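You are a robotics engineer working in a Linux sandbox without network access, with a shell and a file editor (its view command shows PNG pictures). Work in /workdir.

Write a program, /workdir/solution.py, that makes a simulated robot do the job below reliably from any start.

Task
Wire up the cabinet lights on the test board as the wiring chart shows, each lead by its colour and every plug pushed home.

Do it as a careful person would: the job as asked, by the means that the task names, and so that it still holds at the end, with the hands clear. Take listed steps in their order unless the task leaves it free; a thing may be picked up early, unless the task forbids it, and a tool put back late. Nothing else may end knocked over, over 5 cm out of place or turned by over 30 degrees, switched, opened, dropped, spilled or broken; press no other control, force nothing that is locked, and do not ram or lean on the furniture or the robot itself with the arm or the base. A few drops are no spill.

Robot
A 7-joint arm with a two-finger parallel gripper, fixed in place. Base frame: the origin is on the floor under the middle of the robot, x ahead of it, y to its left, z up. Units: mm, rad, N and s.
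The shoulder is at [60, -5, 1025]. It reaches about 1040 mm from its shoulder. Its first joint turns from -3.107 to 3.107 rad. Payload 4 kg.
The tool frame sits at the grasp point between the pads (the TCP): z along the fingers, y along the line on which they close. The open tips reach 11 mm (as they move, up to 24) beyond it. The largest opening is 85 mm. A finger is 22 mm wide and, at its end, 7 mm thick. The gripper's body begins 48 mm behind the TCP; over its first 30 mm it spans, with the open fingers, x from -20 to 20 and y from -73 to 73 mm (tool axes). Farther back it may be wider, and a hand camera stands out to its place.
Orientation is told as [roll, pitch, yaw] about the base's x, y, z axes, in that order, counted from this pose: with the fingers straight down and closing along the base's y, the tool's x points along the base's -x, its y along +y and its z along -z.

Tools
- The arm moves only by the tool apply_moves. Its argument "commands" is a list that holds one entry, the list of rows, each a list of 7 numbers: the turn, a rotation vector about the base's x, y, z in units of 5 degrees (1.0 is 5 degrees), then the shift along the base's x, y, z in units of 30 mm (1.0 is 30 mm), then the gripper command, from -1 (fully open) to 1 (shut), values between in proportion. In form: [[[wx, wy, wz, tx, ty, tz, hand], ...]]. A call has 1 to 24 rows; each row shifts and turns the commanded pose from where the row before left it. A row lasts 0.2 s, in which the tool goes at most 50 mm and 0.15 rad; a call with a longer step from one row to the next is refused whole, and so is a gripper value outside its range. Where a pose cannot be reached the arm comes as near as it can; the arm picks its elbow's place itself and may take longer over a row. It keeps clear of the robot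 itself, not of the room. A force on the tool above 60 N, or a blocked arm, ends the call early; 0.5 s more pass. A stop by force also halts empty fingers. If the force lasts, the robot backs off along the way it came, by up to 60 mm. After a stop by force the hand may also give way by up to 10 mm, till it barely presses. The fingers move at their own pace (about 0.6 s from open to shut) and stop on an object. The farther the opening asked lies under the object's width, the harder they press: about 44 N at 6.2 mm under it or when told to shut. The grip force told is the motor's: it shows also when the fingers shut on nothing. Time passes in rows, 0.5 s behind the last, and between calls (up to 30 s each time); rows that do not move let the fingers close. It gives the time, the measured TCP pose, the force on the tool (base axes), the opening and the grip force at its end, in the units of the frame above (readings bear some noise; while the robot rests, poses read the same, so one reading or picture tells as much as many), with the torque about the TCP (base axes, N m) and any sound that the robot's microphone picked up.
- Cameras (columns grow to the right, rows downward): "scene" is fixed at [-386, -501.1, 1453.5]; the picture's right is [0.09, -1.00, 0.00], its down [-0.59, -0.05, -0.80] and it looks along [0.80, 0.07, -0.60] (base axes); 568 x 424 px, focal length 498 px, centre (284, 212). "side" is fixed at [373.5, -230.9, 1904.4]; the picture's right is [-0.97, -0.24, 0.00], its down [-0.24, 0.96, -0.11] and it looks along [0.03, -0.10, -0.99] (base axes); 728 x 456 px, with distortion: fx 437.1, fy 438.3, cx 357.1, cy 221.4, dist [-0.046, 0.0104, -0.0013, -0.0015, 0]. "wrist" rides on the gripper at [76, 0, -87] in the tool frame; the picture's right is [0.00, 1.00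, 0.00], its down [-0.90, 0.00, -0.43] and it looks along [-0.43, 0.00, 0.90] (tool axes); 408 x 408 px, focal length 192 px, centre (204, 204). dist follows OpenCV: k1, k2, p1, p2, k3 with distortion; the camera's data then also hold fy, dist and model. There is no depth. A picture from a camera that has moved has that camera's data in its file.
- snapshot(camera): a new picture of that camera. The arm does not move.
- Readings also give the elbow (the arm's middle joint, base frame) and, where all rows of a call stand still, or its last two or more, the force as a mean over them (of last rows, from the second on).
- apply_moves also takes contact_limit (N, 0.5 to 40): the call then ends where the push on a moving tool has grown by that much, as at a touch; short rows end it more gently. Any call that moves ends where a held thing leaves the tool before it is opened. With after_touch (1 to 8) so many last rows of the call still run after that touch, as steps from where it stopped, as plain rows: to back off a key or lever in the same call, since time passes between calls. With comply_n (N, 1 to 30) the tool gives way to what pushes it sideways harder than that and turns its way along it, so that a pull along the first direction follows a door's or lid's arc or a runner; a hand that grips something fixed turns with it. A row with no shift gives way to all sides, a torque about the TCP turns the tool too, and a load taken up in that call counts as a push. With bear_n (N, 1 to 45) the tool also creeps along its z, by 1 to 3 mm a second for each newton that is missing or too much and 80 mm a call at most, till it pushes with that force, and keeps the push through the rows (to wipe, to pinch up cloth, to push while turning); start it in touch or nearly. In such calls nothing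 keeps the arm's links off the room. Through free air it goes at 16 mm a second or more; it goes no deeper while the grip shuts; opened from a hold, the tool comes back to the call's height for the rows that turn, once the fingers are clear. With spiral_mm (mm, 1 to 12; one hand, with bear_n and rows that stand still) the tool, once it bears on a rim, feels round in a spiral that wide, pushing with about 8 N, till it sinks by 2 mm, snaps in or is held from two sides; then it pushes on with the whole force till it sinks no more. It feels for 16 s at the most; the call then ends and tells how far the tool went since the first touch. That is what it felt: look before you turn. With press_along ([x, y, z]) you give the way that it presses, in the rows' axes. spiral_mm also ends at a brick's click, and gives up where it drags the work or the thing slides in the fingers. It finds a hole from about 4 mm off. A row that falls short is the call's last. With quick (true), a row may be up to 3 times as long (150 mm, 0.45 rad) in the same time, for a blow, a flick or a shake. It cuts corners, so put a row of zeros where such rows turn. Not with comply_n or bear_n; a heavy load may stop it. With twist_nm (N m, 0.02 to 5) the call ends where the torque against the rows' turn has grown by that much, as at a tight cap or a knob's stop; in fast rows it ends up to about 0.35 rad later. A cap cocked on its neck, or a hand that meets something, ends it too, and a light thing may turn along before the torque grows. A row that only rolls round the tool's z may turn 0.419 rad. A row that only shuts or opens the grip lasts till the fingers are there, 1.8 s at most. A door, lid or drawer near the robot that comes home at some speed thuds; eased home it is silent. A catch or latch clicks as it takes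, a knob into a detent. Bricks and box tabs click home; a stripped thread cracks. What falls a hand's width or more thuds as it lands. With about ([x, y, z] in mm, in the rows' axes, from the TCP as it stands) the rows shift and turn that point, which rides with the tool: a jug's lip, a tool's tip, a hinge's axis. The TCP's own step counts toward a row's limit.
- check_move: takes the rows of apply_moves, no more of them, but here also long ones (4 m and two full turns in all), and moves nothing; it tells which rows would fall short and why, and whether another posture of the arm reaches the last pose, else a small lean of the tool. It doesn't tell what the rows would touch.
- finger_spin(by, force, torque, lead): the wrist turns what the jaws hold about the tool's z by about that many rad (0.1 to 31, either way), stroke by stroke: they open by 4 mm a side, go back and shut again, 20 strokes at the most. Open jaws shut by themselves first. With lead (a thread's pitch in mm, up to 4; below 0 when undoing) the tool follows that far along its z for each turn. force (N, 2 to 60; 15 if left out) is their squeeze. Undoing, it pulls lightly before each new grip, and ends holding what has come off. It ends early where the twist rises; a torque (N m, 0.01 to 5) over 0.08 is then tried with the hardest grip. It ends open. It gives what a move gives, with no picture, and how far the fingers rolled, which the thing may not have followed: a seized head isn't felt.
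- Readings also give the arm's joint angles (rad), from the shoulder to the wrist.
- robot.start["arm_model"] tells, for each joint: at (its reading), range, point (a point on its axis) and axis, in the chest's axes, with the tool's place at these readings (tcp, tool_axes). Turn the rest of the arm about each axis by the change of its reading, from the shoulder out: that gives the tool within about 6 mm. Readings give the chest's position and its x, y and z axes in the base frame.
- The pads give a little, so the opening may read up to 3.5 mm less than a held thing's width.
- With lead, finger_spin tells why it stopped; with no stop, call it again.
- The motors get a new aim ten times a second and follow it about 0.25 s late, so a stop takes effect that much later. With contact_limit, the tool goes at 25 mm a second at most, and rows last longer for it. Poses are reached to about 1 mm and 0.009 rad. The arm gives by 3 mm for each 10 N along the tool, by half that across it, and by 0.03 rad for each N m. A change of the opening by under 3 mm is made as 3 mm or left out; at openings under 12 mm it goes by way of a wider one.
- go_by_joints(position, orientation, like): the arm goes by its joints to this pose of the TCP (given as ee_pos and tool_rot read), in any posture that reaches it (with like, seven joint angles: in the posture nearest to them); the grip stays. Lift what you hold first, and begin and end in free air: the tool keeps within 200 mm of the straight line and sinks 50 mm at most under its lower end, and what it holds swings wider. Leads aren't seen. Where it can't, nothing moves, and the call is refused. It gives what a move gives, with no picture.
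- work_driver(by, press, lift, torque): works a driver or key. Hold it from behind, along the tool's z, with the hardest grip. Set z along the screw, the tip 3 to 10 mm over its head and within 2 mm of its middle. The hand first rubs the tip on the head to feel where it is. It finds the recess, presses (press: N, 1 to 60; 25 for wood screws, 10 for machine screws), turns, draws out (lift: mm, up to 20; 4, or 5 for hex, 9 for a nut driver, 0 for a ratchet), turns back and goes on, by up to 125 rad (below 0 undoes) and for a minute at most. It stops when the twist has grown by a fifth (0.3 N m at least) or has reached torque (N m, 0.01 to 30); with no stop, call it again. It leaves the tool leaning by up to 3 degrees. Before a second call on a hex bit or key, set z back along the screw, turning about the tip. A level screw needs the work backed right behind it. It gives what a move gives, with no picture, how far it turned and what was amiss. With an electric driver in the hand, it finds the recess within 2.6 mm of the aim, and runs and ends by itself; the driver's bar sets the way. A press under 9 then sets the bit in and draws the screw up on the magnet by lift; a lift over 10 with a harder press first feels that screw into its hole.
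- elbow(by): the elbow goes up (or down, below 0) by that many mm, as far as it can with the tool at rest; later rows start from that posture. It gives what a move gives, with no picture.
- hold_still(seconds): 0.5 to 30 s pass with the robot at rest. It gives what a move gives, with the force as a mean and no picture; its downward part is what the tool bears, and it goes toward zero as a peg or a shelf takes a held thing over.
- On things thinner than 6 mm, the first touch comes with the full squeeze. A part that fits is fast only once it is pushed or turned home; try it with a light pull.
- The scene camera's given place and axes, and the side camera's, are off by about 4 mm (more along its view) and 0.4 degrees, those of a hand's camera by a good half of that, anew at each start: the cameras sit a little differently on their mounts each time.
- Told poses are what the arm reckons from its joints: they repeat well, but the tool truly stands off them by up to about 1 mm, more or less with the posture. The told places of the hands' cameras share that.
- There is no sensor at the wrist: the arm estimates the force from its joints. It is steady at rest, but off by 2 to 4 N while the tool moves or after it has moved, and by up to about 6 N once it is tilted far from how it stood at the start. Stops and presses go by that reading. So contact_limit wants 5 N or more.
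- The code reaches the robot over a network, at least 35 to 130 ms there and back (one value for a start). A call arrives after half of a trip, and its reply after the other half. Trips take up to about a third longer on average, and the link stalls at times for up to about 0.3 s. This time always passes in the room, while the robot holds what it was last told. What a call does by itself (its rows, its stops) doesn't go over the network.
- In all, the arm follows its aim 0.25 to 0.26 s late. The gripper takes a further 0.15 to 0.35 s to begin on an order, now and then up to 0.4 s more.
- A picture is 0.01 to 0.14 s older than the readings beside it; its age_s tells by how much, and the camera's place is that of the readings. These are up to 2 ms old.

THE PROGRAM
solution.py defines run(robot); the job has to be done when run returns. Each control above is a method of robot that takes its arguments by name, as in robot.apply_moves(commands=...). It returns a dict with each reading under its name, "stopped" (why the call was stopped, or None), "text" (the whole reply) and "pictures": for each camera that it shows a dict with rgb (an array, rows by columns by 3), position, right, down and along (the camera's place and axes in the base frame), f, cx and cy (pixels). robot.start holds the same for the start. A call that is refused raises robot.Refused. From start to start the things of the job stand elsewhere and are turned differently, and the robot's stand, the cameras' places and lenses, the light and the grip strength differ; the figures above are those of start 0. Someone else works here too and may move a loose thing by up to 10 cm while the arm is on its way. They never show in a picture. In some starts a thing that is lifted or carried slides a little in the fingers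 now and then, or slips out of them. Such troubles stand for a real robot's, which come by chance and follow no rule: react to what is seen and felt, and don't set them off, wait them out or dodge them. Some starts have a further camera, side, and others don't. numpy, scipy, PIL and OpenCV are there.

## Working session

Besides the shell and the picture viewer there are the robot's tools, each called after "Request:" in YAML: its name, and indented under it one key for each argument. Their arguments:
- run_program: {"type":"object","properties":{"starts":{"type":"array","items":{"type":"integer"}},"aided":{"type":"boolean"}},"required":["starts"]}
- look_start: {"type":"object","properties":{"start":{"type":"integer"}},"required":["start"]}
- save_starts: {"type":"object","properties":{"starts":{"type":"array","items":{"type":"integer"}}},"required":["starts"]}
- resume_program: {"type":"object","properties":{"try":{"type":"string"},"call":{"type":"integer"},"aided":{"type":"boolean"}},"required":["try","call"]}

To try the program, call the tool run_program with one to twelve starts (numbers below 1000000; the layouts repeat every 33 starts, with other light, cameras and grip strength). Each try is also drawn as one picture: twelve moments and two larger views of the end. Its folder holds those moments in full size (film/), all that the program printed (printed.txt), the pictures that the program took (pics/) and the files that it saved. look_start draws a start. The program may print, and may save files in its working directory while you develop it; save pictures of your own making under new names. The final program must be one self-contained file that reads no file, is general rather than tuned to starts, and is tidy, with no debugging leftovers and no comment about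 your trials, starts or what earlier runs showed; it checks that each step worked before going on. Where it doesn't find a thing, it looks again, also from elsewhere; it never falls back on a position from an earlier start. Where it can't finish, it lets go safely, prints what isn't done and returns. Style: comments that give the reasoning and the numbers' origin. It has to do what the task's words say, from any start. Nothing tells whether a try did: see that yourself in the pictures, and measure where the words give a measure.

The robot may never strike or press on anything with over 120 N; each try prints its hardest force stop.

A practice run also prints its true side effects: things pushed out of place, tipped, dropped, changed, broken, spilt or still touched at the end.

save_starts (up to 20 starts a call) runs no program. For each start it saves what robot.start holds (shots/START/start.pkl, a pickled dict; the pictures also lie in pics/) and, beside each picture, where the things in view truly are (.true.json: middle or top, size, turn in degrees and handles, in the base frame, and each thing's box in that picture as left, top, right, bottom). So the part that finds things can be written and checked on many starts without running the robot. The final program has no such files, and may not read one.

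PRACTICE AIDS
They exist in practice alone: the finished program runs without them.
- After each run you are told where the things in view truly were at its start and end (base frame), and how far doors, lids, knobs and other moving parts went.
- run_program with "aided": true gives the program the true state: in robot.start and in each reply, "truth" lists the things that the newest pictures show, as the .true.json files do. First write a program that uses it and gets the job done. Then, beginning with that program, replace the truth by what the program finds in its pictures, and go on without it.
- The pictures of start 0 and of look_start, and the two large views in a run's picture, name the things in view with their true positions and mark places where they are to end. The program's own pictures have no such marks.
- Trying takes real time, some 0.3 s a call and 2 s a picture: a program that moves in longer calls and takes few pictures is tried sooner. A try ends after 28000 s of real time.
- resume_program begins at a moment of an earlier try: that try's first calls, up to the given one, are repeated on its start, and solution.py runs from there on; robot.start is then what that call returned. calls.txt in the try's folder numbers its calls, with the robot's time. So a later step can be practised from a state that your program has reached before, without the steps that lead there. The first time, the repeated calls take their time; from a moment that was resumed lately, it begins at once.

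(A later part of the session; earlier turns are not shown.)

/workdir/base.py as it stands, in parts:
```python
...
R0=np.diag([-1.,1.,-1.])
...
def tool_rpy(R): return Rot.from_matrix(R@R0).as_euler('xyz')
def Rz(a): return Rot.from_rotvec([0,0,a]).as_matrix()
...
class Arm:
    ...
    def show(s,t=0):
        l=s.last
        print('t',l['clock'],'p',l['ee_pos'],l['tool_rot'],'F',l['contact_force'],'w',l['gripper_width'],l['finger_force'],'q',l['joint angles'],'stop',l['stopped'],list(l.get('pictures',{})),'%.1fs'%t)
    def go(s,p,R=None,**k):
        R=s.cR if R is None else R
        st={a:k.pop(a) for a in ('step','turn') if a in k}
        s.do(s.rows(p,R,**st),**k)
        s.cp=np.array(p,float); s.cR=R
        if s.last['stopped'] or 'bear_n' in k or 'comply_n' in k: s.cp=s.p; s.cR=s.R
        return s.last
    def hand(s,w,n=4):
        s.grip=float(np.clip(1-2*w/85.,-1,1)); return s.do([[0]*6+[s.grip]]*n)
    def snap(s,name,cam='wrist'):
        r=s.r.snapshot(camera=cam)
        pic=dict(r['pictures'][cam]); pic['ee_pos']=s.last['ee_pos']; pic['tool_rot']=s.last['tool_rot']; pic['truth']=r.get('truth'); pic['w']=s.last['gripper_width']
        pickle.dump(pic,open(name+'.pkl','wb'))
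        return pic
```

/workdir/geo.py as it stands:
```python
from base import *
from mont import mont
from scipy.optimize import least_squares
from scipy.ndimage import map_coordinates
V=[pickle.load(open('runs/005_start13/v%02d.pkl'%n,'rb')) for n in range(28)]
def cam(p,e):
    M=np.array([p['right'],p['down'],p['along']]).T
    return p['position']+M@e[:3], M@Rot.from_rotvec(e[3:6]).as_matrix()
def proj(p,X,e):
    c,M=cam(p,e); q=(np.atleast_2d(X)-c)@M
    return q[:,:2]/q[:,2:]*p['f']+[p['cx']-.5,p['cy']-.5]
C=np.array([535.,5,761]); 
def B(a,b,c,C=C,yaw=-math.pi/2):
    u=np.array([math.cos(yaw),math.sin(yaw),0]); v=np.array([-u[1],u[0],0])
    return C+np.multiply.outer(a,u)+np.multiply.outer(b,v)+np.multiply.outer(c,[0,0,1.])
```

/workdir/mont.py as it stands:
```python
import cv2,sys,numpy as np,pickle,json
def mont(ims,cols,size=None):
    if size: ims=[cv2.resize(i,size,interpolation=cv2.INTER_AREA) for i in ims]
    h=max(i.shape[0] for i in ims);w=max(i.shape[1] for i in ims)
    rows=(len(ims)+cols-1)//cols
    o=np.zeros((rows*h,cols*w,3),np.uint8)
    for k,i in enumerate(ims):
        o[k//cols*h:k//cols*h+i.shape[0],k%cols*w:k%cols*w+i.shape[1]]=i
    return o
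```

View /workdir/v/a.png

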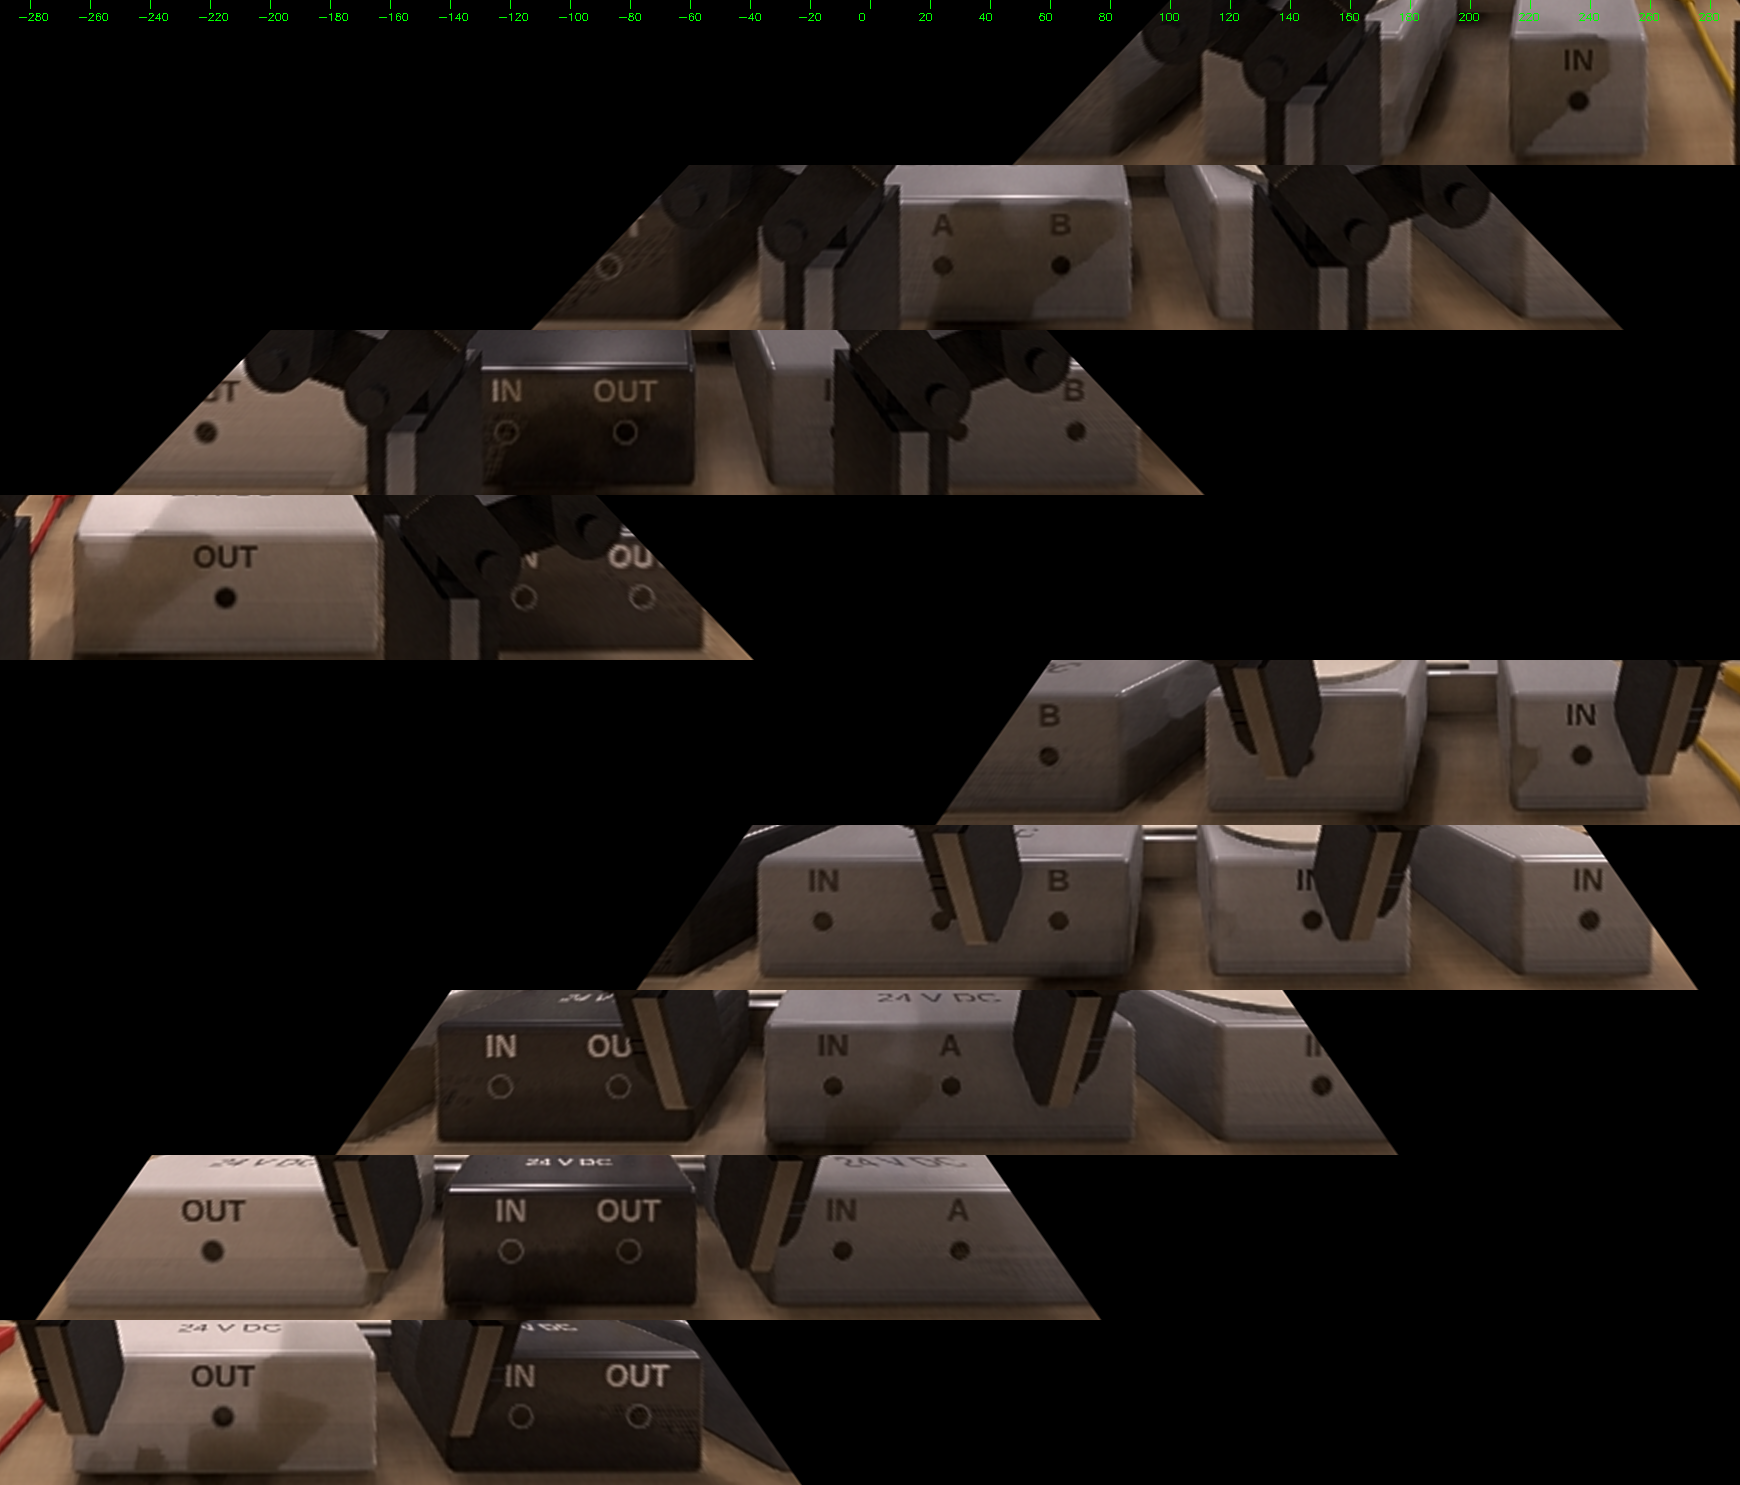

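```bash
cd /workdir; cat > ba1.py <<'E'
from geo import *
S=np.array([[u,-18,19.] for u in (-216,-120,-81,-13,26,64,147,236)])
def ortho(p,U,Vv,Z,e):
    X=B(U.ravel(),Vv.ravel(),Z.ravel()); px=proj(p,X,e).reshape(U.shape+(2,)).astype(np.float32)
    return cv2.remap(p['rgb'],px[...,0],px[...,1],cv2.INTER_CUBIC)
e=np.zeros(6)
g=np.arange(-6,6.01,.25); rr=np.hypot(*np.meshgrid(g,g))
Tdark=cv2.GaussianBlur((rr>3.3).astype(np.float32),(0,0),2); Tring=cv2.GaussianBlur(((rr>3.1)&(rr<4.1)).astype(np.float32),(0,0),2)
for it in range(3):
    obs=[]
    for i,p in enumerate(V):
        for k,s in enumerate(S):
            px=proj(p,B(*s),e)[0]
            if not(15<px[0]<393 and 15<px[1]<393): continue
            c,M=cam(p,e); d=B(*s)-c; d/=np.linalg.norm(d)
            if d[0]<0.3: continue
            w=11 if it==0 else 8
            a=np.arange(-w,w+.01,.25); U,Z=np.meshgrid(s[0]+a,s[2]+a)
            im=ortho(p,U,np.full_like(U,s[1]),Z,e).astype(np.float32).mean(2)
            r=cv2.matchTemplate(im,Tring if k in(1,2) else Tdark,cv2.TM_CCOEFF_NORMED)
            _,m,_,(x,y)=cv2.minMaxLoc(r)
            if m<(0.7 if k in(1,2) else 0.88) or min(x,y)==0 or max(x,y)==r.shape[0]-1: continue
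            x=x+.5*(r[y,x-1]-r[y,x+1])/(r[y,x-1]+r[y,x+1]-2*m); xi=int(round(x)); y=y+.5*(r[y-1,xi]-r[y+1,xi])/(r[y-1,xi]+r[y+1,xi]-2*r[y,xi])
            obs.append((i,k,proj(p,B(s[0]-w+6+x/4,s[1],s[2]-w+6+y/4),e)[0],m))
    def res(x):
        return np.concatenate([proj(V[i],B(*x[6+3*k:9+3*k]),x[:6])[0]-q for i,k,q,m in obs]+[x[:3]/2.3*.2,x[3:6]/.004*.2])
    r=least_squares(res,np.r_[e,S.ravel()],loss='soft_l1',f_scale=.3,x_scale='jac')
    e=r.x[:6]; S=r.x[6:].reshape(8,3)
    print(len(obs),e.round(4),np.sqrt(np.mean(res(r.x)**2)));print(S.round(2))
R=res(r.x)[:-6].reshape(-1,2)
for o,q in zip(obs,R): print(o[0],o[1],round(o[3],2),q.round(2),end=' | ')
pickle.dump((e,S,obs),open('ba1.pkl','wb'))
E
python3 ba1.py
```

```text
55 [ 0.0998 -0.6328 -0.7844  0.0026 -0.0013  0.0009] 0.11853707315759422
[[-215.05  -20.87   20.33]
 [-119.04  -20.67   20.31]
 [ -81.04  -20.63   20.34]
 [ -11.96  -20.5    20.2 ]
 [  25.97  -20.55   20.33]
 [  64.04  -20.34   20.24]
 [ 145.98  -20.29   20.41]
 [ 235.96  -20.24   20.29]]
54 [ 0.0551 -0.6624 -0.7928  0.0026 -0.0011  0.0009] 0.11804193678912206
[[-215.03  -20.89   20.31]
 [-119.04  -20.69   20.3 ]
 [ -81.01  -20.59   20.27]
 [ -11.95  -20.52   20.18]
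 [  25.98  -20.57   20.32]
 [  64.04  -20.36   20.22]
 [ 145.99  -20.31   20.38]
 [ 235.98  -20.25   20.26]]
54 [ 0.0524 -0.6646 -0.791   0.0026 -0.0011  0.0009] 0.11818108261817252
[[-215.03  -20.89   20.31]
 [-119.03  -20.69   20.29]
 [ -81.01  -20.59   20.27]
 [ -11.95  -20.52   20.18]
 [  25.98  -20.57   20.32]
 [  64.05  -20.36   20.22]
 [ 145.99  -20.31   20.38]
 [ 235.97  -20.25   20.26]]
4 4 0.93 [ 0.23 -0.02] | 4 5 0.94 [0.04 0.09] | 4 6 0.97 [0.17 0.03] | 4 7 0.97 [0.12 0.01] | 5 7 0.92 [-0.17 -0.08] | 6 4 0.97 [-0.26 -0.17] | 6 6 0.95 [-0.19 -0.07] | 7 5 0.95 [-0.27 -0.27] | 8 1 0.87 [0.01 0.03] | 8 3 0.96 [-0.11 -0.04] | 8 4 0.97 [-0.09 -0.  ] | 9 0 0.97 [-0.1  -0.01] | 9 1 0.72 [-0.26 -0.06] | 9 2 0.8 [-0.12  0.07] | 9 5 0.96 [0.05 0.03] | 10 1 0.91 [0.05 0.08] | 10 3 0.97 [0.02 0.11] | 11 0 0.99 [-0.01  0.11] | 11 1 0.86 [-0.07  0.1 ] | 11 2 0.84 [-0.09  0.11] | 12 0 0.97 [ 0.13 -0.09] | 12 1 0.77 [-0.06  0.1 ] | 12 3 0.96 [-0.09  0.01] | 15 3 0.96 [-0.1   0.02] | 15 4 0.97 [-0.03  0.03] | 15 5 0.97 [-0.07  0.06] | 15 6 0.99 [0.06 0.08] | 15 7 0.98 [0.15 0.03] | 16 5 0.94 [0.14 0.03] | 16 7 0.99 [ 0.3  -0.08] | 17 3 0.96 [ 0.02 -0.04] | 17 5 0.94 [0.03 0.06] | 17 7 0.98 [-0.17  0.06] | 18 1 0.88 [ 0.1  -0.03] | 18 2 0.88 [0.05 0.03] | 18 3 0.89 [0.1  0.23] | 18 4 0.94 [0.24 0.27] | 19 0 0.98 [ 0.11 -0.22] | 19 1 0.79 [ 0.13 -0.24] | 19 2 0.83 [ 0.07 -0.15] | 19 3 0.96 [ 0.07 -0.15] | 19 4 0.95 [-0.05 -0.04] | 20 0 0.9 [-0.08  0.22] | 20 1 0.86 [ 0.05 -0.  ] | 20 2 0.78 [ 0.09 -0.03] | 21 2 0.76 [ 0.03 -0.12] | 21 3 0.94 [ 0.13 -0.11] | 21 4 0.97 [ 0.11 -0.03] | 21 5 0.96 [ 0.18 -0.01] | 21 6 0.97 [ 0.06 -0.08] | 22 4 0.96 [-0.08  0.07] | 22 5 0.97 [-0.27  0.03] | 22 6 0.98 [-0.07  0.06] | 22 7 0.98 [-0.14 -0.01] | 
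```

```bash
cd /workdir; python3 - <<'E'
from geo import *
e,S,obs=pickle.load(open('ba1.pkl','rb'))
def ortho(p,U,Vv,Z):
    X=B(U.ravel(),Vv.ravel(),Z.ravel()); px=proj(p,X,e).reshape(U.shape+(2,)).astype(np.float32)
    return cv2.remap(p['rgb'][...,::-1],px[...,0],px[...,1],cv2.INTER_CUBIC)
def grid(o,u0,v0,s,d=10):
    o=o.copy(); g=o.copy()
    for x in range(int(np.ceil(u0/d))*d,int(u0+o.shape[1]/s),d):
        cv2.line(g,(int((x-u0)*s),0),(int((x-u0)*s),o.shape[0]),(0,255,0))
        if x%(2*d)==0: cv2.putText(o,str(x),(int((x-u0)*s)-12,10),0,0.35,(0,255,0))
    for y in range(int(v0/d)*d,int(v0-o.shape[0]/s),-d):
        cv2.line(g,(0,int((v0-y)*s)),(o.shape[1],int((v0-y)*s)),(0,255,0)); cv2.putText(o,str(y),(0,int((v0-y)*s)+3),0,0.35,(0,255,0))
    return cv2.addWeighted(o,.8,g,.2,0)
us=np.arange(-290,290,1/3); vs=np.arange(100,-35,-1/3)
U,W=np.meshgrid(us,vs)
def comp(z,idx):
    o=np.zeros(U.shape+(3,),np.uint8)
    for i,a,b in idx:
        t=ortho(V[i],U,W,np.full_like(U,z)); m=(U>=a)&(U<b); o[m]=t[m]
    return grid(o,-290,100,3)
idx=[(23,100,300),(24,-50,100),(25,-300,-50)]
a=comp(40.3,idx); b=comp(14,idx)
us=np.arange(-290,290,1/3); zs=np.arange(50,-5,-1/3)
U2,Z=np.meshgrid(us,zs)
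c=np.vstack([grid(ortho(V[i],U2,np.full_like(U2,-20.5),Z),-290,50,3) for i in (17,19)])
us=np.arange(-320,-275,1/10); vs=np.arange(105,35,-1/10); U,W=np.meshgrid(us,vs)
d=[grid(ortho(V[27],U,W,np.full_like(U,6)),-320,105,10,5)]
us=np.arange(275,320,1/10); U,W=np.meshgrid(us,vs)
d.append(grid(ortho(V[3],U,W,np.full_like(U,6)),275,105,10,5))
us=np.arange(330,375,1/10); U,W=np.meshgrid(us,vs)
d.append(grid(ortho(V[2],U,W,np.full_like(U,6)),330,105,10,5))
d=np.hstack(d); d=np.pad(d,((0,0),(0,a.shape[1]-d.shape[1]),(0,0)))
cv2.imwrite('v/a.png',np.vstack([a,b,c,d]))
E
```

```text
(no output)
```

View /workdir/v/a.png

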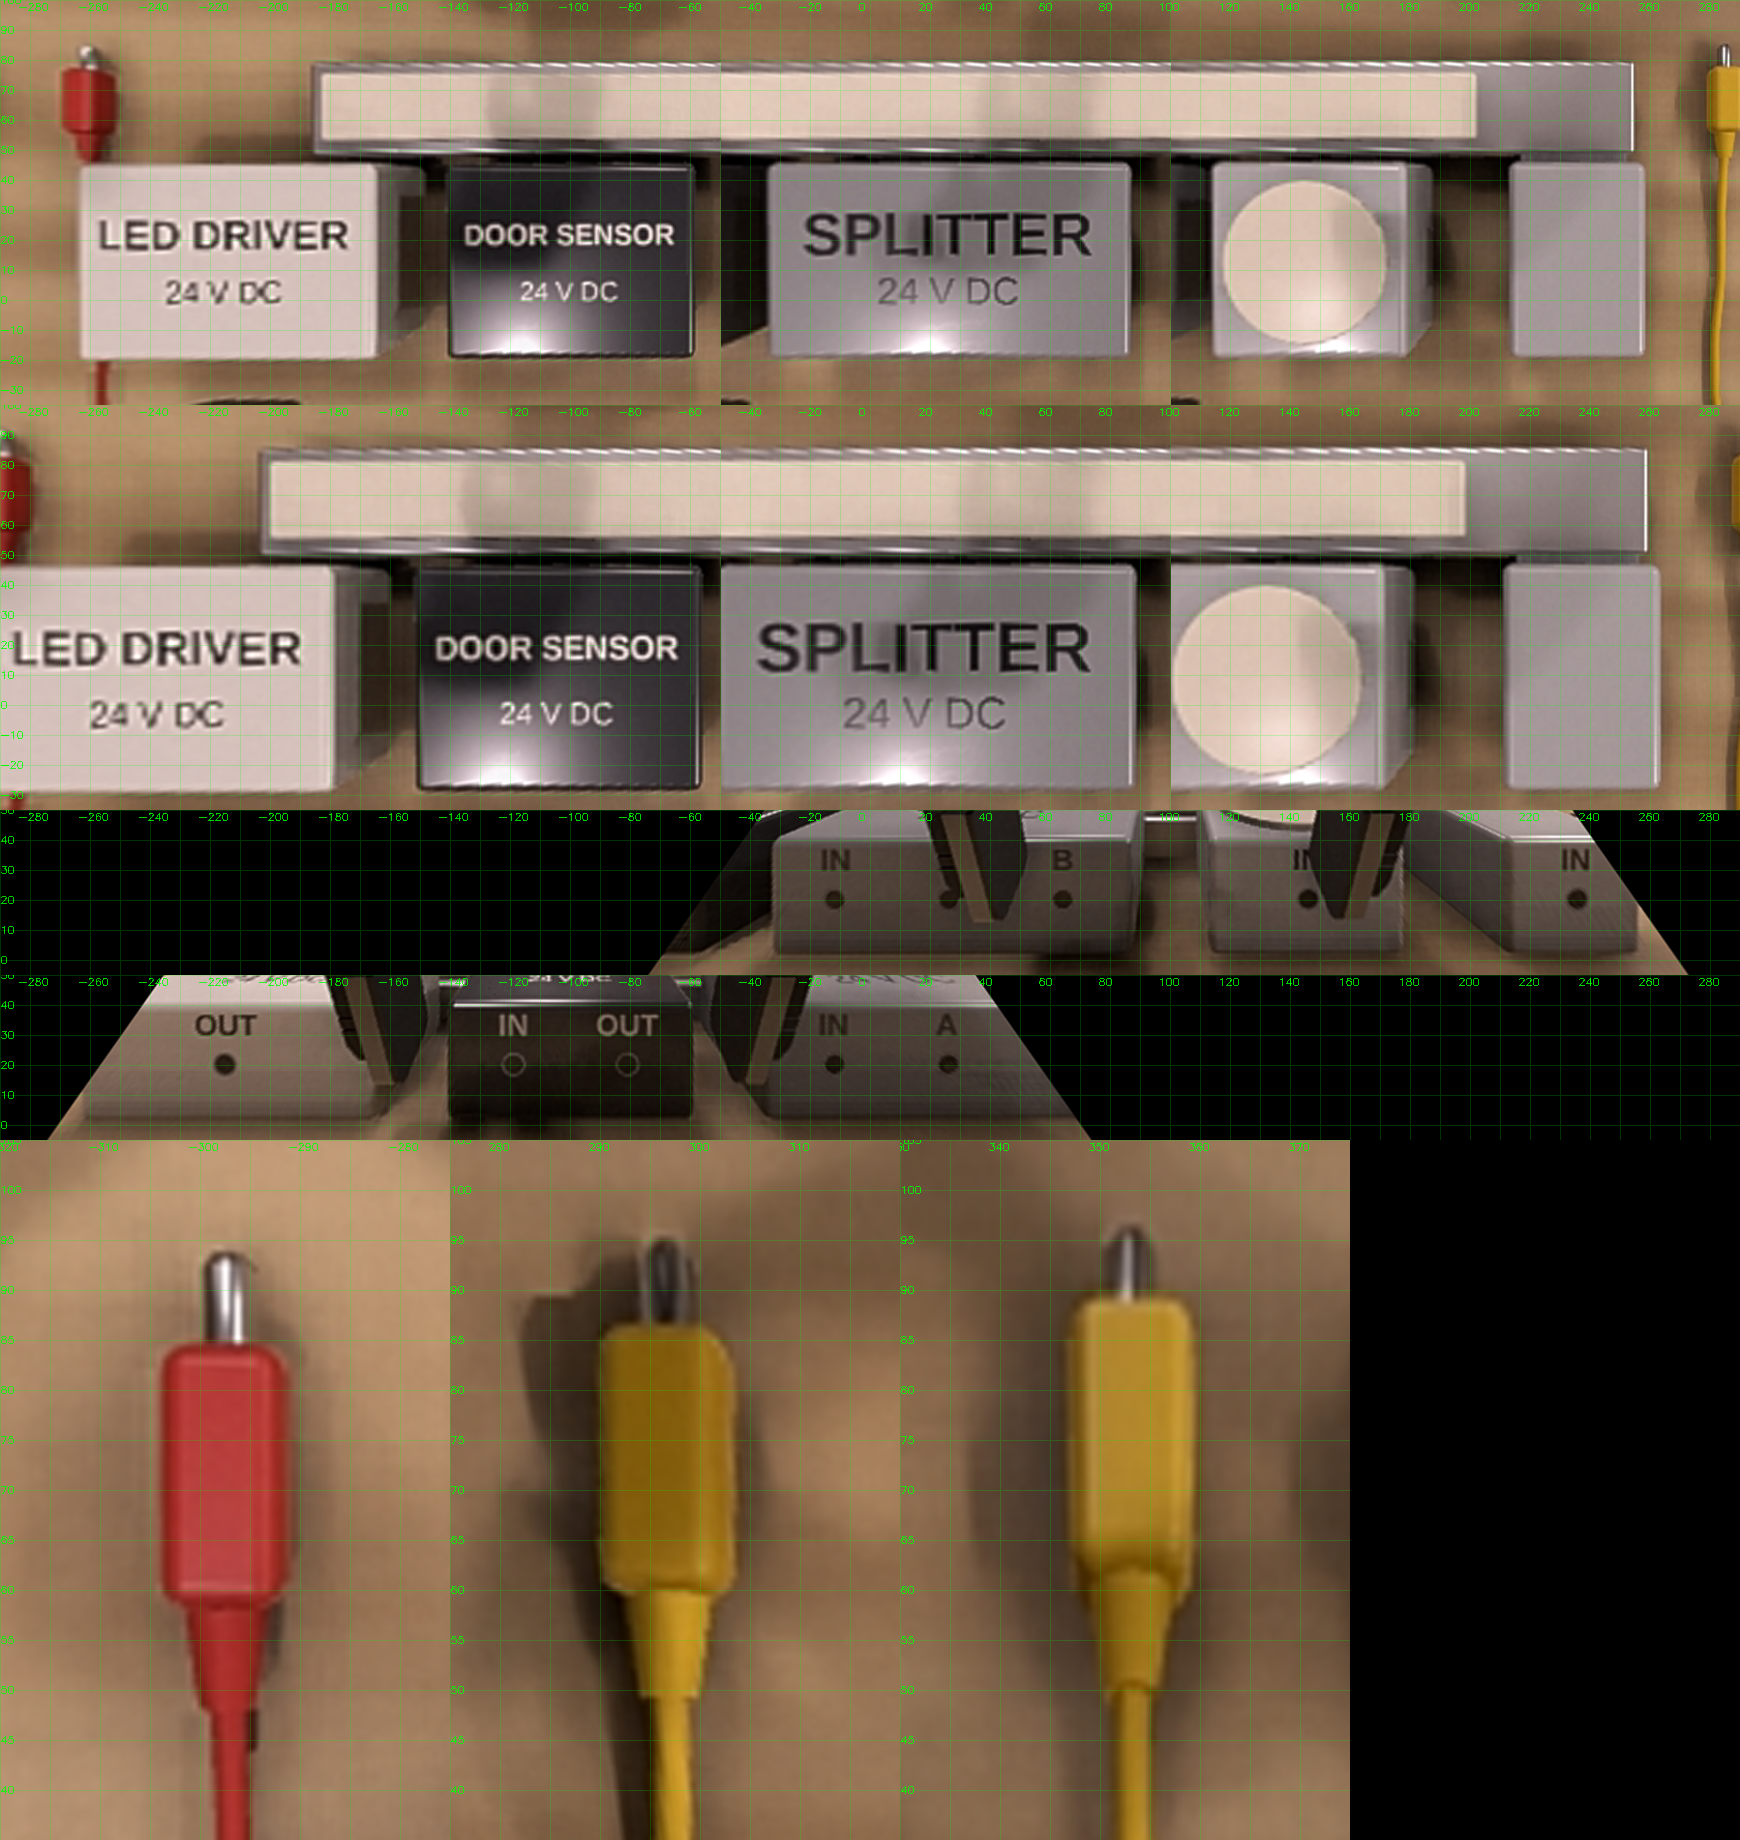

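```bash
cd /workdir; cat >> base.py <<'E'
class Kin:
    def __init__(s,start):
        m=start['arm_model']; s.at=np.array(m['at']); s.pt=np.array(m['point']); s.ax=np.array(m['axis']); s.tcp=np.array(m['tcp']); s.Rt=np.array(m['tool_axes']).T
        s.lim=np.array(m['range']); s.o=np.array(start['chest position'])
    def fk(s,q):
        R=np.eye(3); t=np.zeros(3)
        for i in range(7):
            Q=Rot.from_rotvec(s.ax[i]/np.linalg.norm(s.ax[i])*(q[i]-s.at[i])).as_matrix()
            t=t+R@(s.pt[i]-Q@s.pt[i]); R=R@Q
        return R@s.tcp+t+s.o, R@s.Rt
    def ik(s,p,R,q0,j3):
        from scipy.optimize import least_squares
        def f(q):
            a,b=s.fk(q); return np.r_[(a-p)/300,Rot.from_matrix(b@R.T).as_rotvec(),q[2]-j3]
        r=least_squares(f,q0); return r.x,r.cost
E
cat > ex.py <<'E'
def run(robot):
    A=Arm(robot); K=Kin(robot.start)
    P=[t for t in robot.start['truth'] if 'plug' in t['name']]
    yaw=math.radians(P[0]['yaw']); az=yaw+math.pi/2
    R=Rz(az)@R0
    p=np.array([60+400*math.cos(az),400*math.sin(az),1080])
    A.go(np.r_[A.p[:2],1080])
    q=np.array(A.last['joint angles'])
    for sg in ([1,-1] if q[2]>0 else [-1,1]):
        like,c=K.ik(p,R,[-az+sg*.5,.5,sg*.9,1.6,sg*2.6,-1.3,0],sg*.9)
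        print('like',like.round(2),c)
        try:
            A.last=robot.go_by_joints(position=list(map(float,p)),orientation=list(map(float,tool_rpy(R))),like=list(map(float,like))); A.show(); print(A.last['text'][-400:]); break
        except robot.Refused as e: print('refused',e)
    A.cp=A.p;A.cR=A.R
    u=np.array([math.cos(yaw),math.sin(yaw),0])
    p=np.array([60+560*math.cos(az),560*math.sin(az),900])
    A.go(p); A.go(p+u*440); A.go(p+u*440,Rz(-1.5)@R);A.go(p-u*440,R); A.go(p-u*440,Rz(1.5)@R); A.go(p,R)
E
cat base.py ex.py > solution.py
```

```text
(no output)
```

Request:
run_program:
  starts: [13,14,4,3]
  aided: true

```text
start 13: the program ran to its end; ended at 36 s after 8 calls; force stops 0; side effects: none; picture: runs/006_start13/film.png
truly, at the start (base frame, mm): black lead middle [504.0, 419.0, 763.0]; black plug middle [606.0, 448.0, 767.0], turned -90.0 degrees; black plug middle [606.0, 392.0, 767.0], turned -90.0 degrees; red lead middle [504.0, 329.0, 763.0]; red plug middle [606.0, 358.0, 767.0], turned -90.0 degrees; red plug middle [606.0, 302.0, 767.0], turned -90.0 degrees; blue lead middle [505.0, -411.0, 763.0]; blue plug middle [607.0, -382.0, 767.0], turned -90.0 degrees; blue plug middle [607.0, -438.0, 767.0], turned -90.0 degrees; yellow lead middle [505.0, -321.0, 763.0]; yellow plug middle [607.0, -292.0, 767.0], turned -90.0 degrees; yellow plug middle [607.0, -348.0, 767.0], turned -90.0 degrees; light test board middle [535.0, 5.0, 772.0], turned -90.0 degrees; wiring chart middle [796.0, -45.0, 877.0], turned -92.0 degrees
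truly, at the end (base frame, mm): black lead middle [504.0, 419.0, 763.0]; black plug middle [606.0, 448.0, 767.0], turned -90.0 degrees; black plug middle [606.0, 392.0, 767.0], turned -90.0 degrees; red lead middle [504.0, 329.0, 763.0]; red plug middle [606.0, 358.0, 767.0], turned -90.0 degrees; red plug middle [606.0, 302.0, 767.0], turned -90.0 degrees; blue lead middle [505.0, -411.0, 763.0]; blue plug middle [607.0, -382.0, 767.0], turned -90.0 degrees; blue plug middle [607.0, -438.0, 767.0], turned -90.0 degrees; yellow lead middle [505.0, -321.0, 763.0]; yellow plug middle [607.0, -292.0, 767.0], turned -90.0 degrees; yellow plug middle [607.0, -348.0, 767.0], turned -90.0 degrees; light test board middle [535.0, 5.0, 772.0], turned -90.0 degrees; wiring chart middle [796.0, -45.0, 877.0], turned -92.0 degrees
truly, parts that move: laser bracket slides from 0 (shut) to 160 (open) mm: -0 at the start, -0 to -0 on the way, -0 at the end
t 1.0 p [493.4, -226.3, 1080.5] [-0.002, -0.002, 0.0] F [1.5, 1.3, -0.6] w 85.2 0.1 q [-0.108, 0.461, 0.641, 1.22, -0.269, 1.541, -2.438] stop None [] 0.8s
like [ 0.67  0.27  0.9   1.53  2.93 -1.45  0.23] 1.1161742706533243e-24
t 14.4 p [459.5, -0.2, 1079.9] [0.0, 0.0, -0.002] F [0.7, 1.1, 0.0] w 85.2 0.0 q [0.681, 0.267, 0.909, 1.529, 2.93, -1.449, 0.234] stop None [] 0.0s
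clock: 14.4
ee_pos: [459.5, -0.2, 1079.9]
tool_rot: [0.0, 0.0, -0.002]
contact_force: [0.7, 1.1, 0.0]
ft_torque: [-0.1, 0.12, 0.01]
gripper_width: 85.2
finger_force: 0.0
joint angles: [0.681, 0.267, 0.909, 1.529, 2.93, -1.449, 0.234]
elbow: [154.9, 67.0, 1429.0]
chest position: [-0.1, 0.1, 1024.9]
chest axes: [[1.0, 0.0, 0.0], [0.0, 1.0, 0.0], [0.0, 0.0, 1.0]]
t 16.5 p [621.0, 0.1, 899.8] [0.0, 0.003, -0.002] F [1.7, 0.2, 0.0] w 85.2 0.0 q [0.379, 0.798, 0.742, 1.307, 2.606, -1.239, 0.38] stop None [] 1.8s
t 19.9 p [620.4, -439.2, 900.0] [-0.002, -0.002, -0.002] F [0.8, 1.2, 0.8] w 85.2 0.0 q [-0.651, 1.293, 0.66, 0.04, 2.489, -1.815, 0.675] stop None [] 2.4s
t 23.1 p [619.7, -440.0, 899.9] [-0.002, -0.003, -1.503] F [0.5, 0.0, 0.2] w 85.2 0.0 q [-0.651, 1.293, 0.693, 0.038, 2.459, -1.817, -0.826] stop None [] 2.8s
t 29.3 p [620.8, 439.3, 900.8] [0.002, -0.002, 0.001] F [0.7, 0.6, 0.2] w 85.2 0.2 q [0.677, 1.292, 0.583, 0.04, 2.564, -1.813, -0.651] stop None [] 5.5s
t 32.5 p [620.2, 439.4, 899.8] [0.002, -0.002, 1.504] F [1.5, 1.3, 0.4] w 85.2 0.1 q [0.672, 1.3, 0.642, 0.019, 2.499, -1.826, 0.843] stop None [] 2.6s
t 36.2 p [620.3, 0.2, 900.5] [0.0, 0.004, 0.003] F [1.5, 1.2, 0.2] w 85.2 0.0 q [0.487, 0.883, 1.012, 1.312, 2.403, -1.339, 0.518] stop None [] 2.6s

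start 14: the program ran to its end; ended at 36 s after 9 calls; force stops 0; side effects: none; picture: runs/006_start14/film.png
truly, at the start (base frame, mm): black lead middle [648.0, -107.0, 763.0]; black plug middle [746.0, -146.0, 767.0], turned -127.0 degrees; black plug middle [712.0, -191.0, 767.0], turned -127.0 degrees; red lead middle [593.0, -178.0, 763.0]; red plug middle [692.0, -218.0, 767.0], turned -127.0 degrees; red plug middle [658.0, -262.0, 767.0], turned -127.0 degrees; blue lead middle [145.0, -767.0, 763.0]; blue plug middle [243.0, -806.0, 767.0], turned -127.0 degrees; blue plug middle [209.0, -851.0, 767.0], turned -127.0 degrees; yellow lead middle [199.0, -695.0, 763.0]; yellow plug middle [297.0, -735.0, 767.0], turned -127.0 degrees; yellow plug middle [263.0, -779.0, 767.0], turned -127.0 degrees
truly, at the end (base frame, mm): black lead middle [648.0, -107.0, 763.0]; black plug middle [746.0, -146.0, 767.0], turned -127.0 degrees; black plug middle [712.0, -191.0, 767.0], turned -127.0 degrees; red lead middle [593.0, -178.0, 763.0]; red plug middle [692.0, -218.0, 767.0], turned -127.0 degrees; red plug middle [658.0, -262.0, 767.0], turned -127.0 degrees; blue lead middle [145.0, -767.0, 763.0]; blue plug middle [243.0, -806.0, 767.0], turned -127.0 degrees; blue plug middle [209.0, -851.0, 767.0], turned -127.0 degrees; yellow lead middle [199.0, -695.0, 763.0]; yellow plug middle [297.0, -735.0, 767.0], turned -127.0 degrees; yellow plug middle [263.0, -779.0, 767.0], turned -127.0 degrees; light test board middle [421.0, -455.0, 772.0], turned -127.0 degrees; wiring chart middle [632.0, -644.0, 877.0], turned -137.0 degrees
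truly, parts that move: laser bracket slides from 0 (shut) to 160 (open) mm: -0 at the start, -0 to -0 on the way, -0 at the end
t 1.3 p [438.9, -10.0, 1080.1] [0.0, 0.0, -0.002] F [-1.6, 0.7, 0.7] w 85.1 0.1 q [2.126, -0.705, 1.361, 1.595, 0.693, 1.686, 2.409] stop None [] 0.9s
like [ 0.03  0.27  0.9   1.53  2.93 -1.45  0.23] 7.955324883400924e-19
refused it found no way there; nothing moved
like [-1.29  0.33 -0.9   1.48 -2.89 -1.45 -0.26] 5.258958195174825e-22
t 14.9 p [379.8, -240.7, 1080.4] [-0.004, 0.002, -0.646] F [-1.1, 0.8, -0.5] w 85.1 0.0 q [-1.255, 0.316, -0.845, 1.482, -2.902, -1.454, -0.241] stop None [] 0.0s
clock: 14.9
ee_pos: [379.8, -240.7, 1080.4]
tool_rot: [-0.004, 0.002, -0.646]
contact_force: [-1.1, 0.8, -0.5]
ft_torque: [-0.3, -0.06, -0.03]
gripper_width: 85.1
finger_force: 0.0
joint angles: [-1.255, 0.316, -0.845, 1.482, -2.902, -1.454, -0.241]
elbow: [92.0, -122.0, 1426.2]
chest position: [0.1, 0.1, 1024.8]
chest axes: [[1.0, 0.0, 0.0], [0.0, 1.0, 0.0], [0.0, 0.0, 1.0]]
t 16.9 p [507.3, -337.5, 898.5] [-0.004, 0.005, -0.646] F [0.6, 0.8, 0.8] w 85.1 0.0 q [-0.986, 0.826, -0.688, 1.272, -2.621, -1.227, -0.361] stop None [] 2.1s
t 20.1 p [241.6, -687.6, 899.4] [0.002, 0.0, -0.646] F [0.7, 1.8, -0.5] w 85.1 0.1 q [-1.318, 1.318, -0.639, 0.028, -2.508, -1.801, 0.654] stop None [] 2.9s
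t 23.3 p [241.4, -688.1, 899.9] [0.002, -0.003, -2.149] F [-0.1, 2.8, 0.6] w 85.1 0.0 q [-1.332, 1.297, -0.597, 0.086, -2.555, -1.772, -0.864] stop None [] 3.0s
t 29.3 p [771.2, 13.6, 898.7] [0.002, -0.002, -0.642] F [-0.9, -0.8, -1.2] w 85.1 0.1 q [-0.01, 1.299, -0.787, 0.106, -2.374, -1.765, -0.71] stop None [] 4.3s
t 32.8 p [771.5, 13.7, 899.9] [0.003, -0.005, 0.853] F [1.6, 1.2, 0.9] w 85.1 0.0 q [0.009, 1.319, -0.855, 0.037, -2.3, -1.798, 0.815] stop None [] 3.6s
t 36.3 p [506.9, -337.2, 899.7] [0.011, 0.0, -0.647] F [-1.5, 1.5, -0.8] w 85.1 0.0 q [-1.005, 0.826, -0.71, 1.281, -2.616, -1.22, -0.365] stop None [] 3.0s

start 4: the program ran to its end; ended at 38 s after 8 calls; force stops 0; side effects: none; picture: runs/006_start4/film.png
truly, at the start (base frame, mm): black lead middle [704.0, -76.0, 763.0]; black plug middle [793.0, -134.0, 767.0], turned -139.0 degrees; black plug middle [751.0, -171.0, 767.0], turned -139.0 degrees; red lead middle [637.0, -135.0, 763.0]; red plug middle [725.0, -193.0, 767.0], turned -139.0 degrees; red plug middle [683.0, -230.0, 767.0], turned -139.0 degrees; blue lead middle [80.0, -623.0, 763.0]; blue plug middle [169.0, -681.0, 767.0], turned -139.0 degrees; blue plug middle [126.0, -718.0, 767.0], turned -139.0 degrees; yellow lead middle [148.0, -563.0, 763.0]; yellow plug middle [236.0, -622.0, 767.0], turned -139.0 degrees; yellow plug middle [194.0, -659.0, 767.0], turned -139.0 degrees; light test board middle [412.0, -372.0, 772.0], turned -139.0 degrees
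truly, at the end (base frame, mm): black lead middle [704.0, -76.0, 763.0]; black plug middle [793.0, -134.0, 767.0], turned -139.0 degrees; black plug middle [751.0, -171.0, 767.0], turned -139.0 degrees; red lead middle [637.0, -135.0, 763.0]; red plug middle [725.0, -193.0, 767.0], turned -139.0 degrees; red plug middle [683.0, -230.0, 767.0], turned -139.0 degrees; blue lead middle [80.0, -623.0, 763.0]; blue plug middle [169.0, -681.0, 767.0], turned -139.0 degrees; blue plug middle [126.0, -718.0, 767.0], turned -139.0 degrees; yellow lead middle [148.0, -563.0, 763.0]; yellow plug middle [236.0, -622.0, 767.0], turned -139.0 degrees; yellow plug middle [194.0, -659.0, 767.0], turned -139.0 degrees; light test board middle [412.0, -372.0, 772.0], turned -139.0 degrees; wiring chart middle [673.0, -517.0, 877.0], turned -135.0 degrees
t 1.2 p [160.4, -446.2, 1080.6] [-0.002, 0.0, 0.004] F [0.1, -0.1, -1.0] w 85.1 0.1 q [-1.321, 0.349, 0.045, 1.318, -0.016, 1.473, -1.773] stop None [] 0.9s
like [-0.18  0.27  0.9   1.53  2.93 -1.45  0.23] 3.1171017319246162e-30
t 15.1 p [322.4, -301.9, 1079.6] [0.0, -0.004, -0.855] F [0.5, -1.0, -0.6] w 85.1 0.2 q [-0.19, 0.26, 0.881, 1.532, 2.939, -1.44, 0.225] stop None [] 0.0s
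clock: 15.1
ee_pos: [322.4, -301.9, 1079.6]
tool_rot: [0.0, -0.004, -0.855]
contact_force: [0.5, -1.0, -0.6]
ft_torque: [0.29, -0.06, 0.23]
gripper_width: 85.1
finger_force: 0.2
joint angles: [-0.19, 0.26, 0.881, 1.532, 2.939, -1.44, 0.225]
elbow: [170.0, -29.1, 1429.9]
chest position: [-0.1, 0.1, 1024.8]
chest axes: [[1.0, 0.0, 0.0], [0.0, 1.0, 0.0], [0.0, 0.0, 1.0]]
t 17.1 p [427.2, -422.6, 900.1] [0.0, 0.002, -0.857] F [-0.1, 0.1, 1.2] w 85.1 0.1 q [-0.478, 0.792, 0.735, 1.312, 2.609, -1.234, 0.38] stop None [] 1.8s
t 20.3 p [94.9, -710.3, 899.6] [0.002, -0.002, -0.857] F [-0.4, 0.2, -0.4] w 85.1 0.0 q [-1.487, 1.267, 0.684, 0.117, 2.475, -1.782, 0.705] stop None [] 2.1s
t 23.5 p [95.3, -710.0, 900.5] [0.0, 0.002, -2.355] F [0.1, 0.6, 0.9] w 85.1 0.0 q [-1.508, 1.293, 0.674, 0.04, 2.473, -1.82, -0.822] stop None [] 2.7s
t 29.9 p [759.0, -132.8, 899.5] [0.0, 0.0, -0.859] F [0.5, 0.6, 1.1] w 85.1 0.0 q [-0.18, 1.3, 0.553, 0.024, 2.592, -1.822, -0.665] stop None [] 4.3s
t 33.9 p [758.9, -132.6, 899.7] [-0.003, 0.005, 0.648] F [0.6, 0.4, -1.1] w 85.1 0.0 q [-0.168, 1.299, 1.124, 0.021, 2.03, -1.836, 0.836] stop None [] 3.4s
t 37.5 p [428.3, -421.5, 899.7] [0.004, 0.003, -0.853] F [0.7, -0.2, -1.2] w 85.1 0.0 q [-0.278, 1.038, 1.347, 1.319, 2.14, -1.518, 0.667] stop None [] 2.3s

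start 3: the program ran to its end; ended at 35 s after 8 calls; force stops 0; side effects: none; picture: runs/006_start3/film.png
truly, at the start (base frame, mm): black lead middle [34.0, 632.0, 763.0]; black plug middle [82.0, 726.0, 767.0], turned -42.0 degrees; black plug middle [123.0, 688.0, 767.0], turned -42.0 degrees; red lead middle [100.0, 571.0, 763.0]; red plug middle [148.0, 665.0, 767.0], turned -42.0 degrees; red plug middle [190.0, 628.0, 767.0], turned -42.0 degrees; blue lead middle [648.0, 73.0, 763.0]; blue plug middle [696.0, 168.0, 767.0], turned -42.0 degrees; blue plug middle [737.0, 130.0, 767.0], turned -42.0 degrees; yellow lead middle [581.0, 134.0, 763.0]; yellow plug middle [629.0, 228.0, 767.0], turned -42.0 degrees; yellow plug middle [670.0, 190.0, 767.0], turned -42.0 degrees; light test board middle [361.0, 375.0, 772.0], turned -42.0 degrees
truly, at the end (base frame, mm): black lead middle [34.0, 632.0, 763.0]; black plug middle [82.0, 726.0, 767.0], turned -42.0 degrees; black plug middle [123.0, 688.0, 767.0], turned -42.0 degrees; red lead middle [100.0, 571.0, 763.0]; red plug middle [148.0, 665.0, 767.0], turned -42.0 degrees; red plug middle [190.0, 628.0, 767.0], turned -42.0 degrees; blue lead middle [648.0, 73.0, 763.0]; blue plug middle [696.0, 168.0, 767.0], turned -42.0 degrees; blue plug middle [737.0, 130.0, 767.0], turned -42.0 degrees; yellow lead middle [581.0, 134.0, 763.0]; yellow plug middle [629.0, 228.0, 767.0], turned -42.0 degrees; yellow plug middle [670.0, 190.0, 767.0], turned -42.0 degrees; light test board middle [361.0, 375.0, 772.0], turned -42.0 degrees; wiring chart middle [556.0, 649.0, 877.0], turned -37.0 degrees
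truly, parts that move: laser bracket slides from 0 (shut) to 160 (open) mm: -0 at the start, -0 to -0 on the way, -0 at the end
t 1.3 p [335.0, 313.9, 1079.9] [0.0, 0.002, -0.002] F [0.2, 0.9, -0.4] w 85.2 0.0 q [0.819, 0.257, -0.037, 1.45, 0.009, 1.436, 2.285] stop None [] 1.0s
like [ 0.19  0.33 -0.9   1.49 -2.89 -1.45 -0.26] 2.265413178691162e-30
t 12.1 p [327.3, 297.1, 1079.4] [-0.002, -0.004, 0.839] F [-0.2, 0.0, 0.1] w 85.2 0.0 q [0.201, 0.318, -0.88, 1.491, -2.894, -1.445, -0.246] stop None [] 0.0s
clock: 12.1
ee_pos: [327.3, 297.1, 1079.4]
tool_rot: [-0.002, -0.004, 0.839]
contact_force: [-0.2, 0.0, 0.1]
ft_torque: [0.2, -0.06, 0.12]
gripper_width: 85.2
finger_force: 0.0
joint angles: [0.201, 0.318, -0.88, 1.491, -2.894, -1.445, -0.246]
elbow: [186.0, 17.9, 1426.1]
chest position: [0.1, 0.1, 1025.0]
chest axes: [[1.0, 0.0, 0.0], [0.0, 1.0, 0.0], [0.0, 0.0, 1.0]]
t 14.1 p [434.3, 416.7, 900.2] [0.0, 0.003, 0.839] F [-0.6, -1.0, -2.7] w 85.2 0.1 q [0.489, 0.827, -0.707, 1.274, -2.609, -1.23, -0.368] stop None [] 2.4s
t 17.6 p [760.6, 122.1, 901.1] [-0.002, -0.002, 0.839] F [-1.1, -0.2, -0.9] w 85.2 0.0 q [0.157, 1.304, -0.675, 0.066, -2.477, -1.784, 0.641] stop None [] 3.4s
t 20.8 p [760.6, 122.4, 900.9] [0.003, 0.004, -0.665] F [-0.4, -0.4, 0.5] w 85.2 0.1 q [0.168, 1.319, -0.714, 0.024, -2.436, -1.805, -0.848] stop None [] 3.9s
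t 27.0 p [107.7, 709.7, 899.8] [0.003, 0.004, 0.834] F [-0.3, -1.8, -0.1] w 85.2 0.0 q [1.492, 1.318, -0.881, 0.047, -2.274, -1.794, -0.695] stop None [] 4.1s
t 31.4 p [107.4, 709.6, 900.1] [0.0, 0.002, 2.337] F [0.1, -1.5, -0.5] w 85.2 0.0 q [1.513, 1.333, -1.574, 0.021, -1.571, -1.808, 0.803] stop None [] 4.1s
t 34.9 p [435.8, 416.7, 900.4] [0.009, 0.002, 0.841] F [-0.5, -1.7, -0.9] w 85.2 0.0 q [0.297, 1.264, -1.632, 1.264, -1.854, -1.714, -0.749] stop None [] 2.4s
```

```bash
cd /workdir; cat >> base.py <<'E'
def flip(A,robot,az):
    K=Kin(robot.start); R=Rz(az)@R0
    p=np.array([60+400*math.cos(az),400*math.sin(az),1080])
    A.go(np.r_[A.p[:2],1080])
    q=np.array(A.last['joint angles'])
    for sg in ([1,-1] if q[2]>0 else [-1,1]):
        like,c=K.ik(p,R,[-az+sg*.5,.5,sg*.9,1.6,sg*2.6,-1.3,0],sg*.9)
        try:
            A.last=robot.go_by_joints(position=list(map(float,p)),orientation=list(map(float,tool_rpy(R))),like=list(map(float,like))); A.show(); break
        except robot.Refused as e: print('refused',e)
    A.cp=A.p;A.cR=A.R
def plugs(pic,col): return [t for t in pic['truth'] if t['name']==col+' plug']
E
cat > ex.py <<'E'
def run(robot):
    A=Arm(robot)
    C=np.array([535.,5,761]); yaw=math.radians(-89.92)
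    u=np.array([math.cos(yaw),math.sin(yaw),0]); v=np.array([-u[1],u[0],0]); z=np.array([0,0,1.])
    B=lambda a,b,c: C+a*u+b*v+c*z
    R=Rz(yaw+math.pi/2)@R0
    flip(A,robot,0)
    k=0
    def S(n,cam='wrist'):
        nonlocal k
        k+=1; print('snap',k,n); return A.snap('%02d_%s'%(k,n),cam)
    A.hand(28,1)
    A.go(B(297,68,90),R); S('over')
    A.go(B(297,68,35),R); A.hand(28,2); S('low')
    A.go(B(297,68,25.5),R,contact_limit=8);A.hand(28,2); S('down')
    A.hand(0,5); S('shut')
    A.go(B(297,68,60),R); p=S('lift'); print(plugs(p,'yellow'))
    A.go(B(297,-60,60),R); A.go(B(146,-60,60),R); A.go(B(146,-55,39.8),R); A.hand(0,2); p=S('pre'); print(plugs(p,'yellow')); S('pre','scene')
    for i in range(24):
        A.go(B(146,-54+i,39.8),R)
        if i%4==0: p=S('in'); print(plugs(p,'yellow'))
        if 'sound' in A.last['text'] or 'click' in A.last['text']: print(A.last['text'])
        if A.last['contact_force'][0]<-24: break
    p=S('end'); print(plugs(p,'yellow'))
    A.hand(28,4); p=S('open'); print(plugs(p,'yellow'))
    A.go(A.cp+[-2,0,40]); p=S('up'); print(plugs(p,'yellow'));S('up','scene')
E
cat base.py ex.py > solution.py
```

```text
(no output)
```

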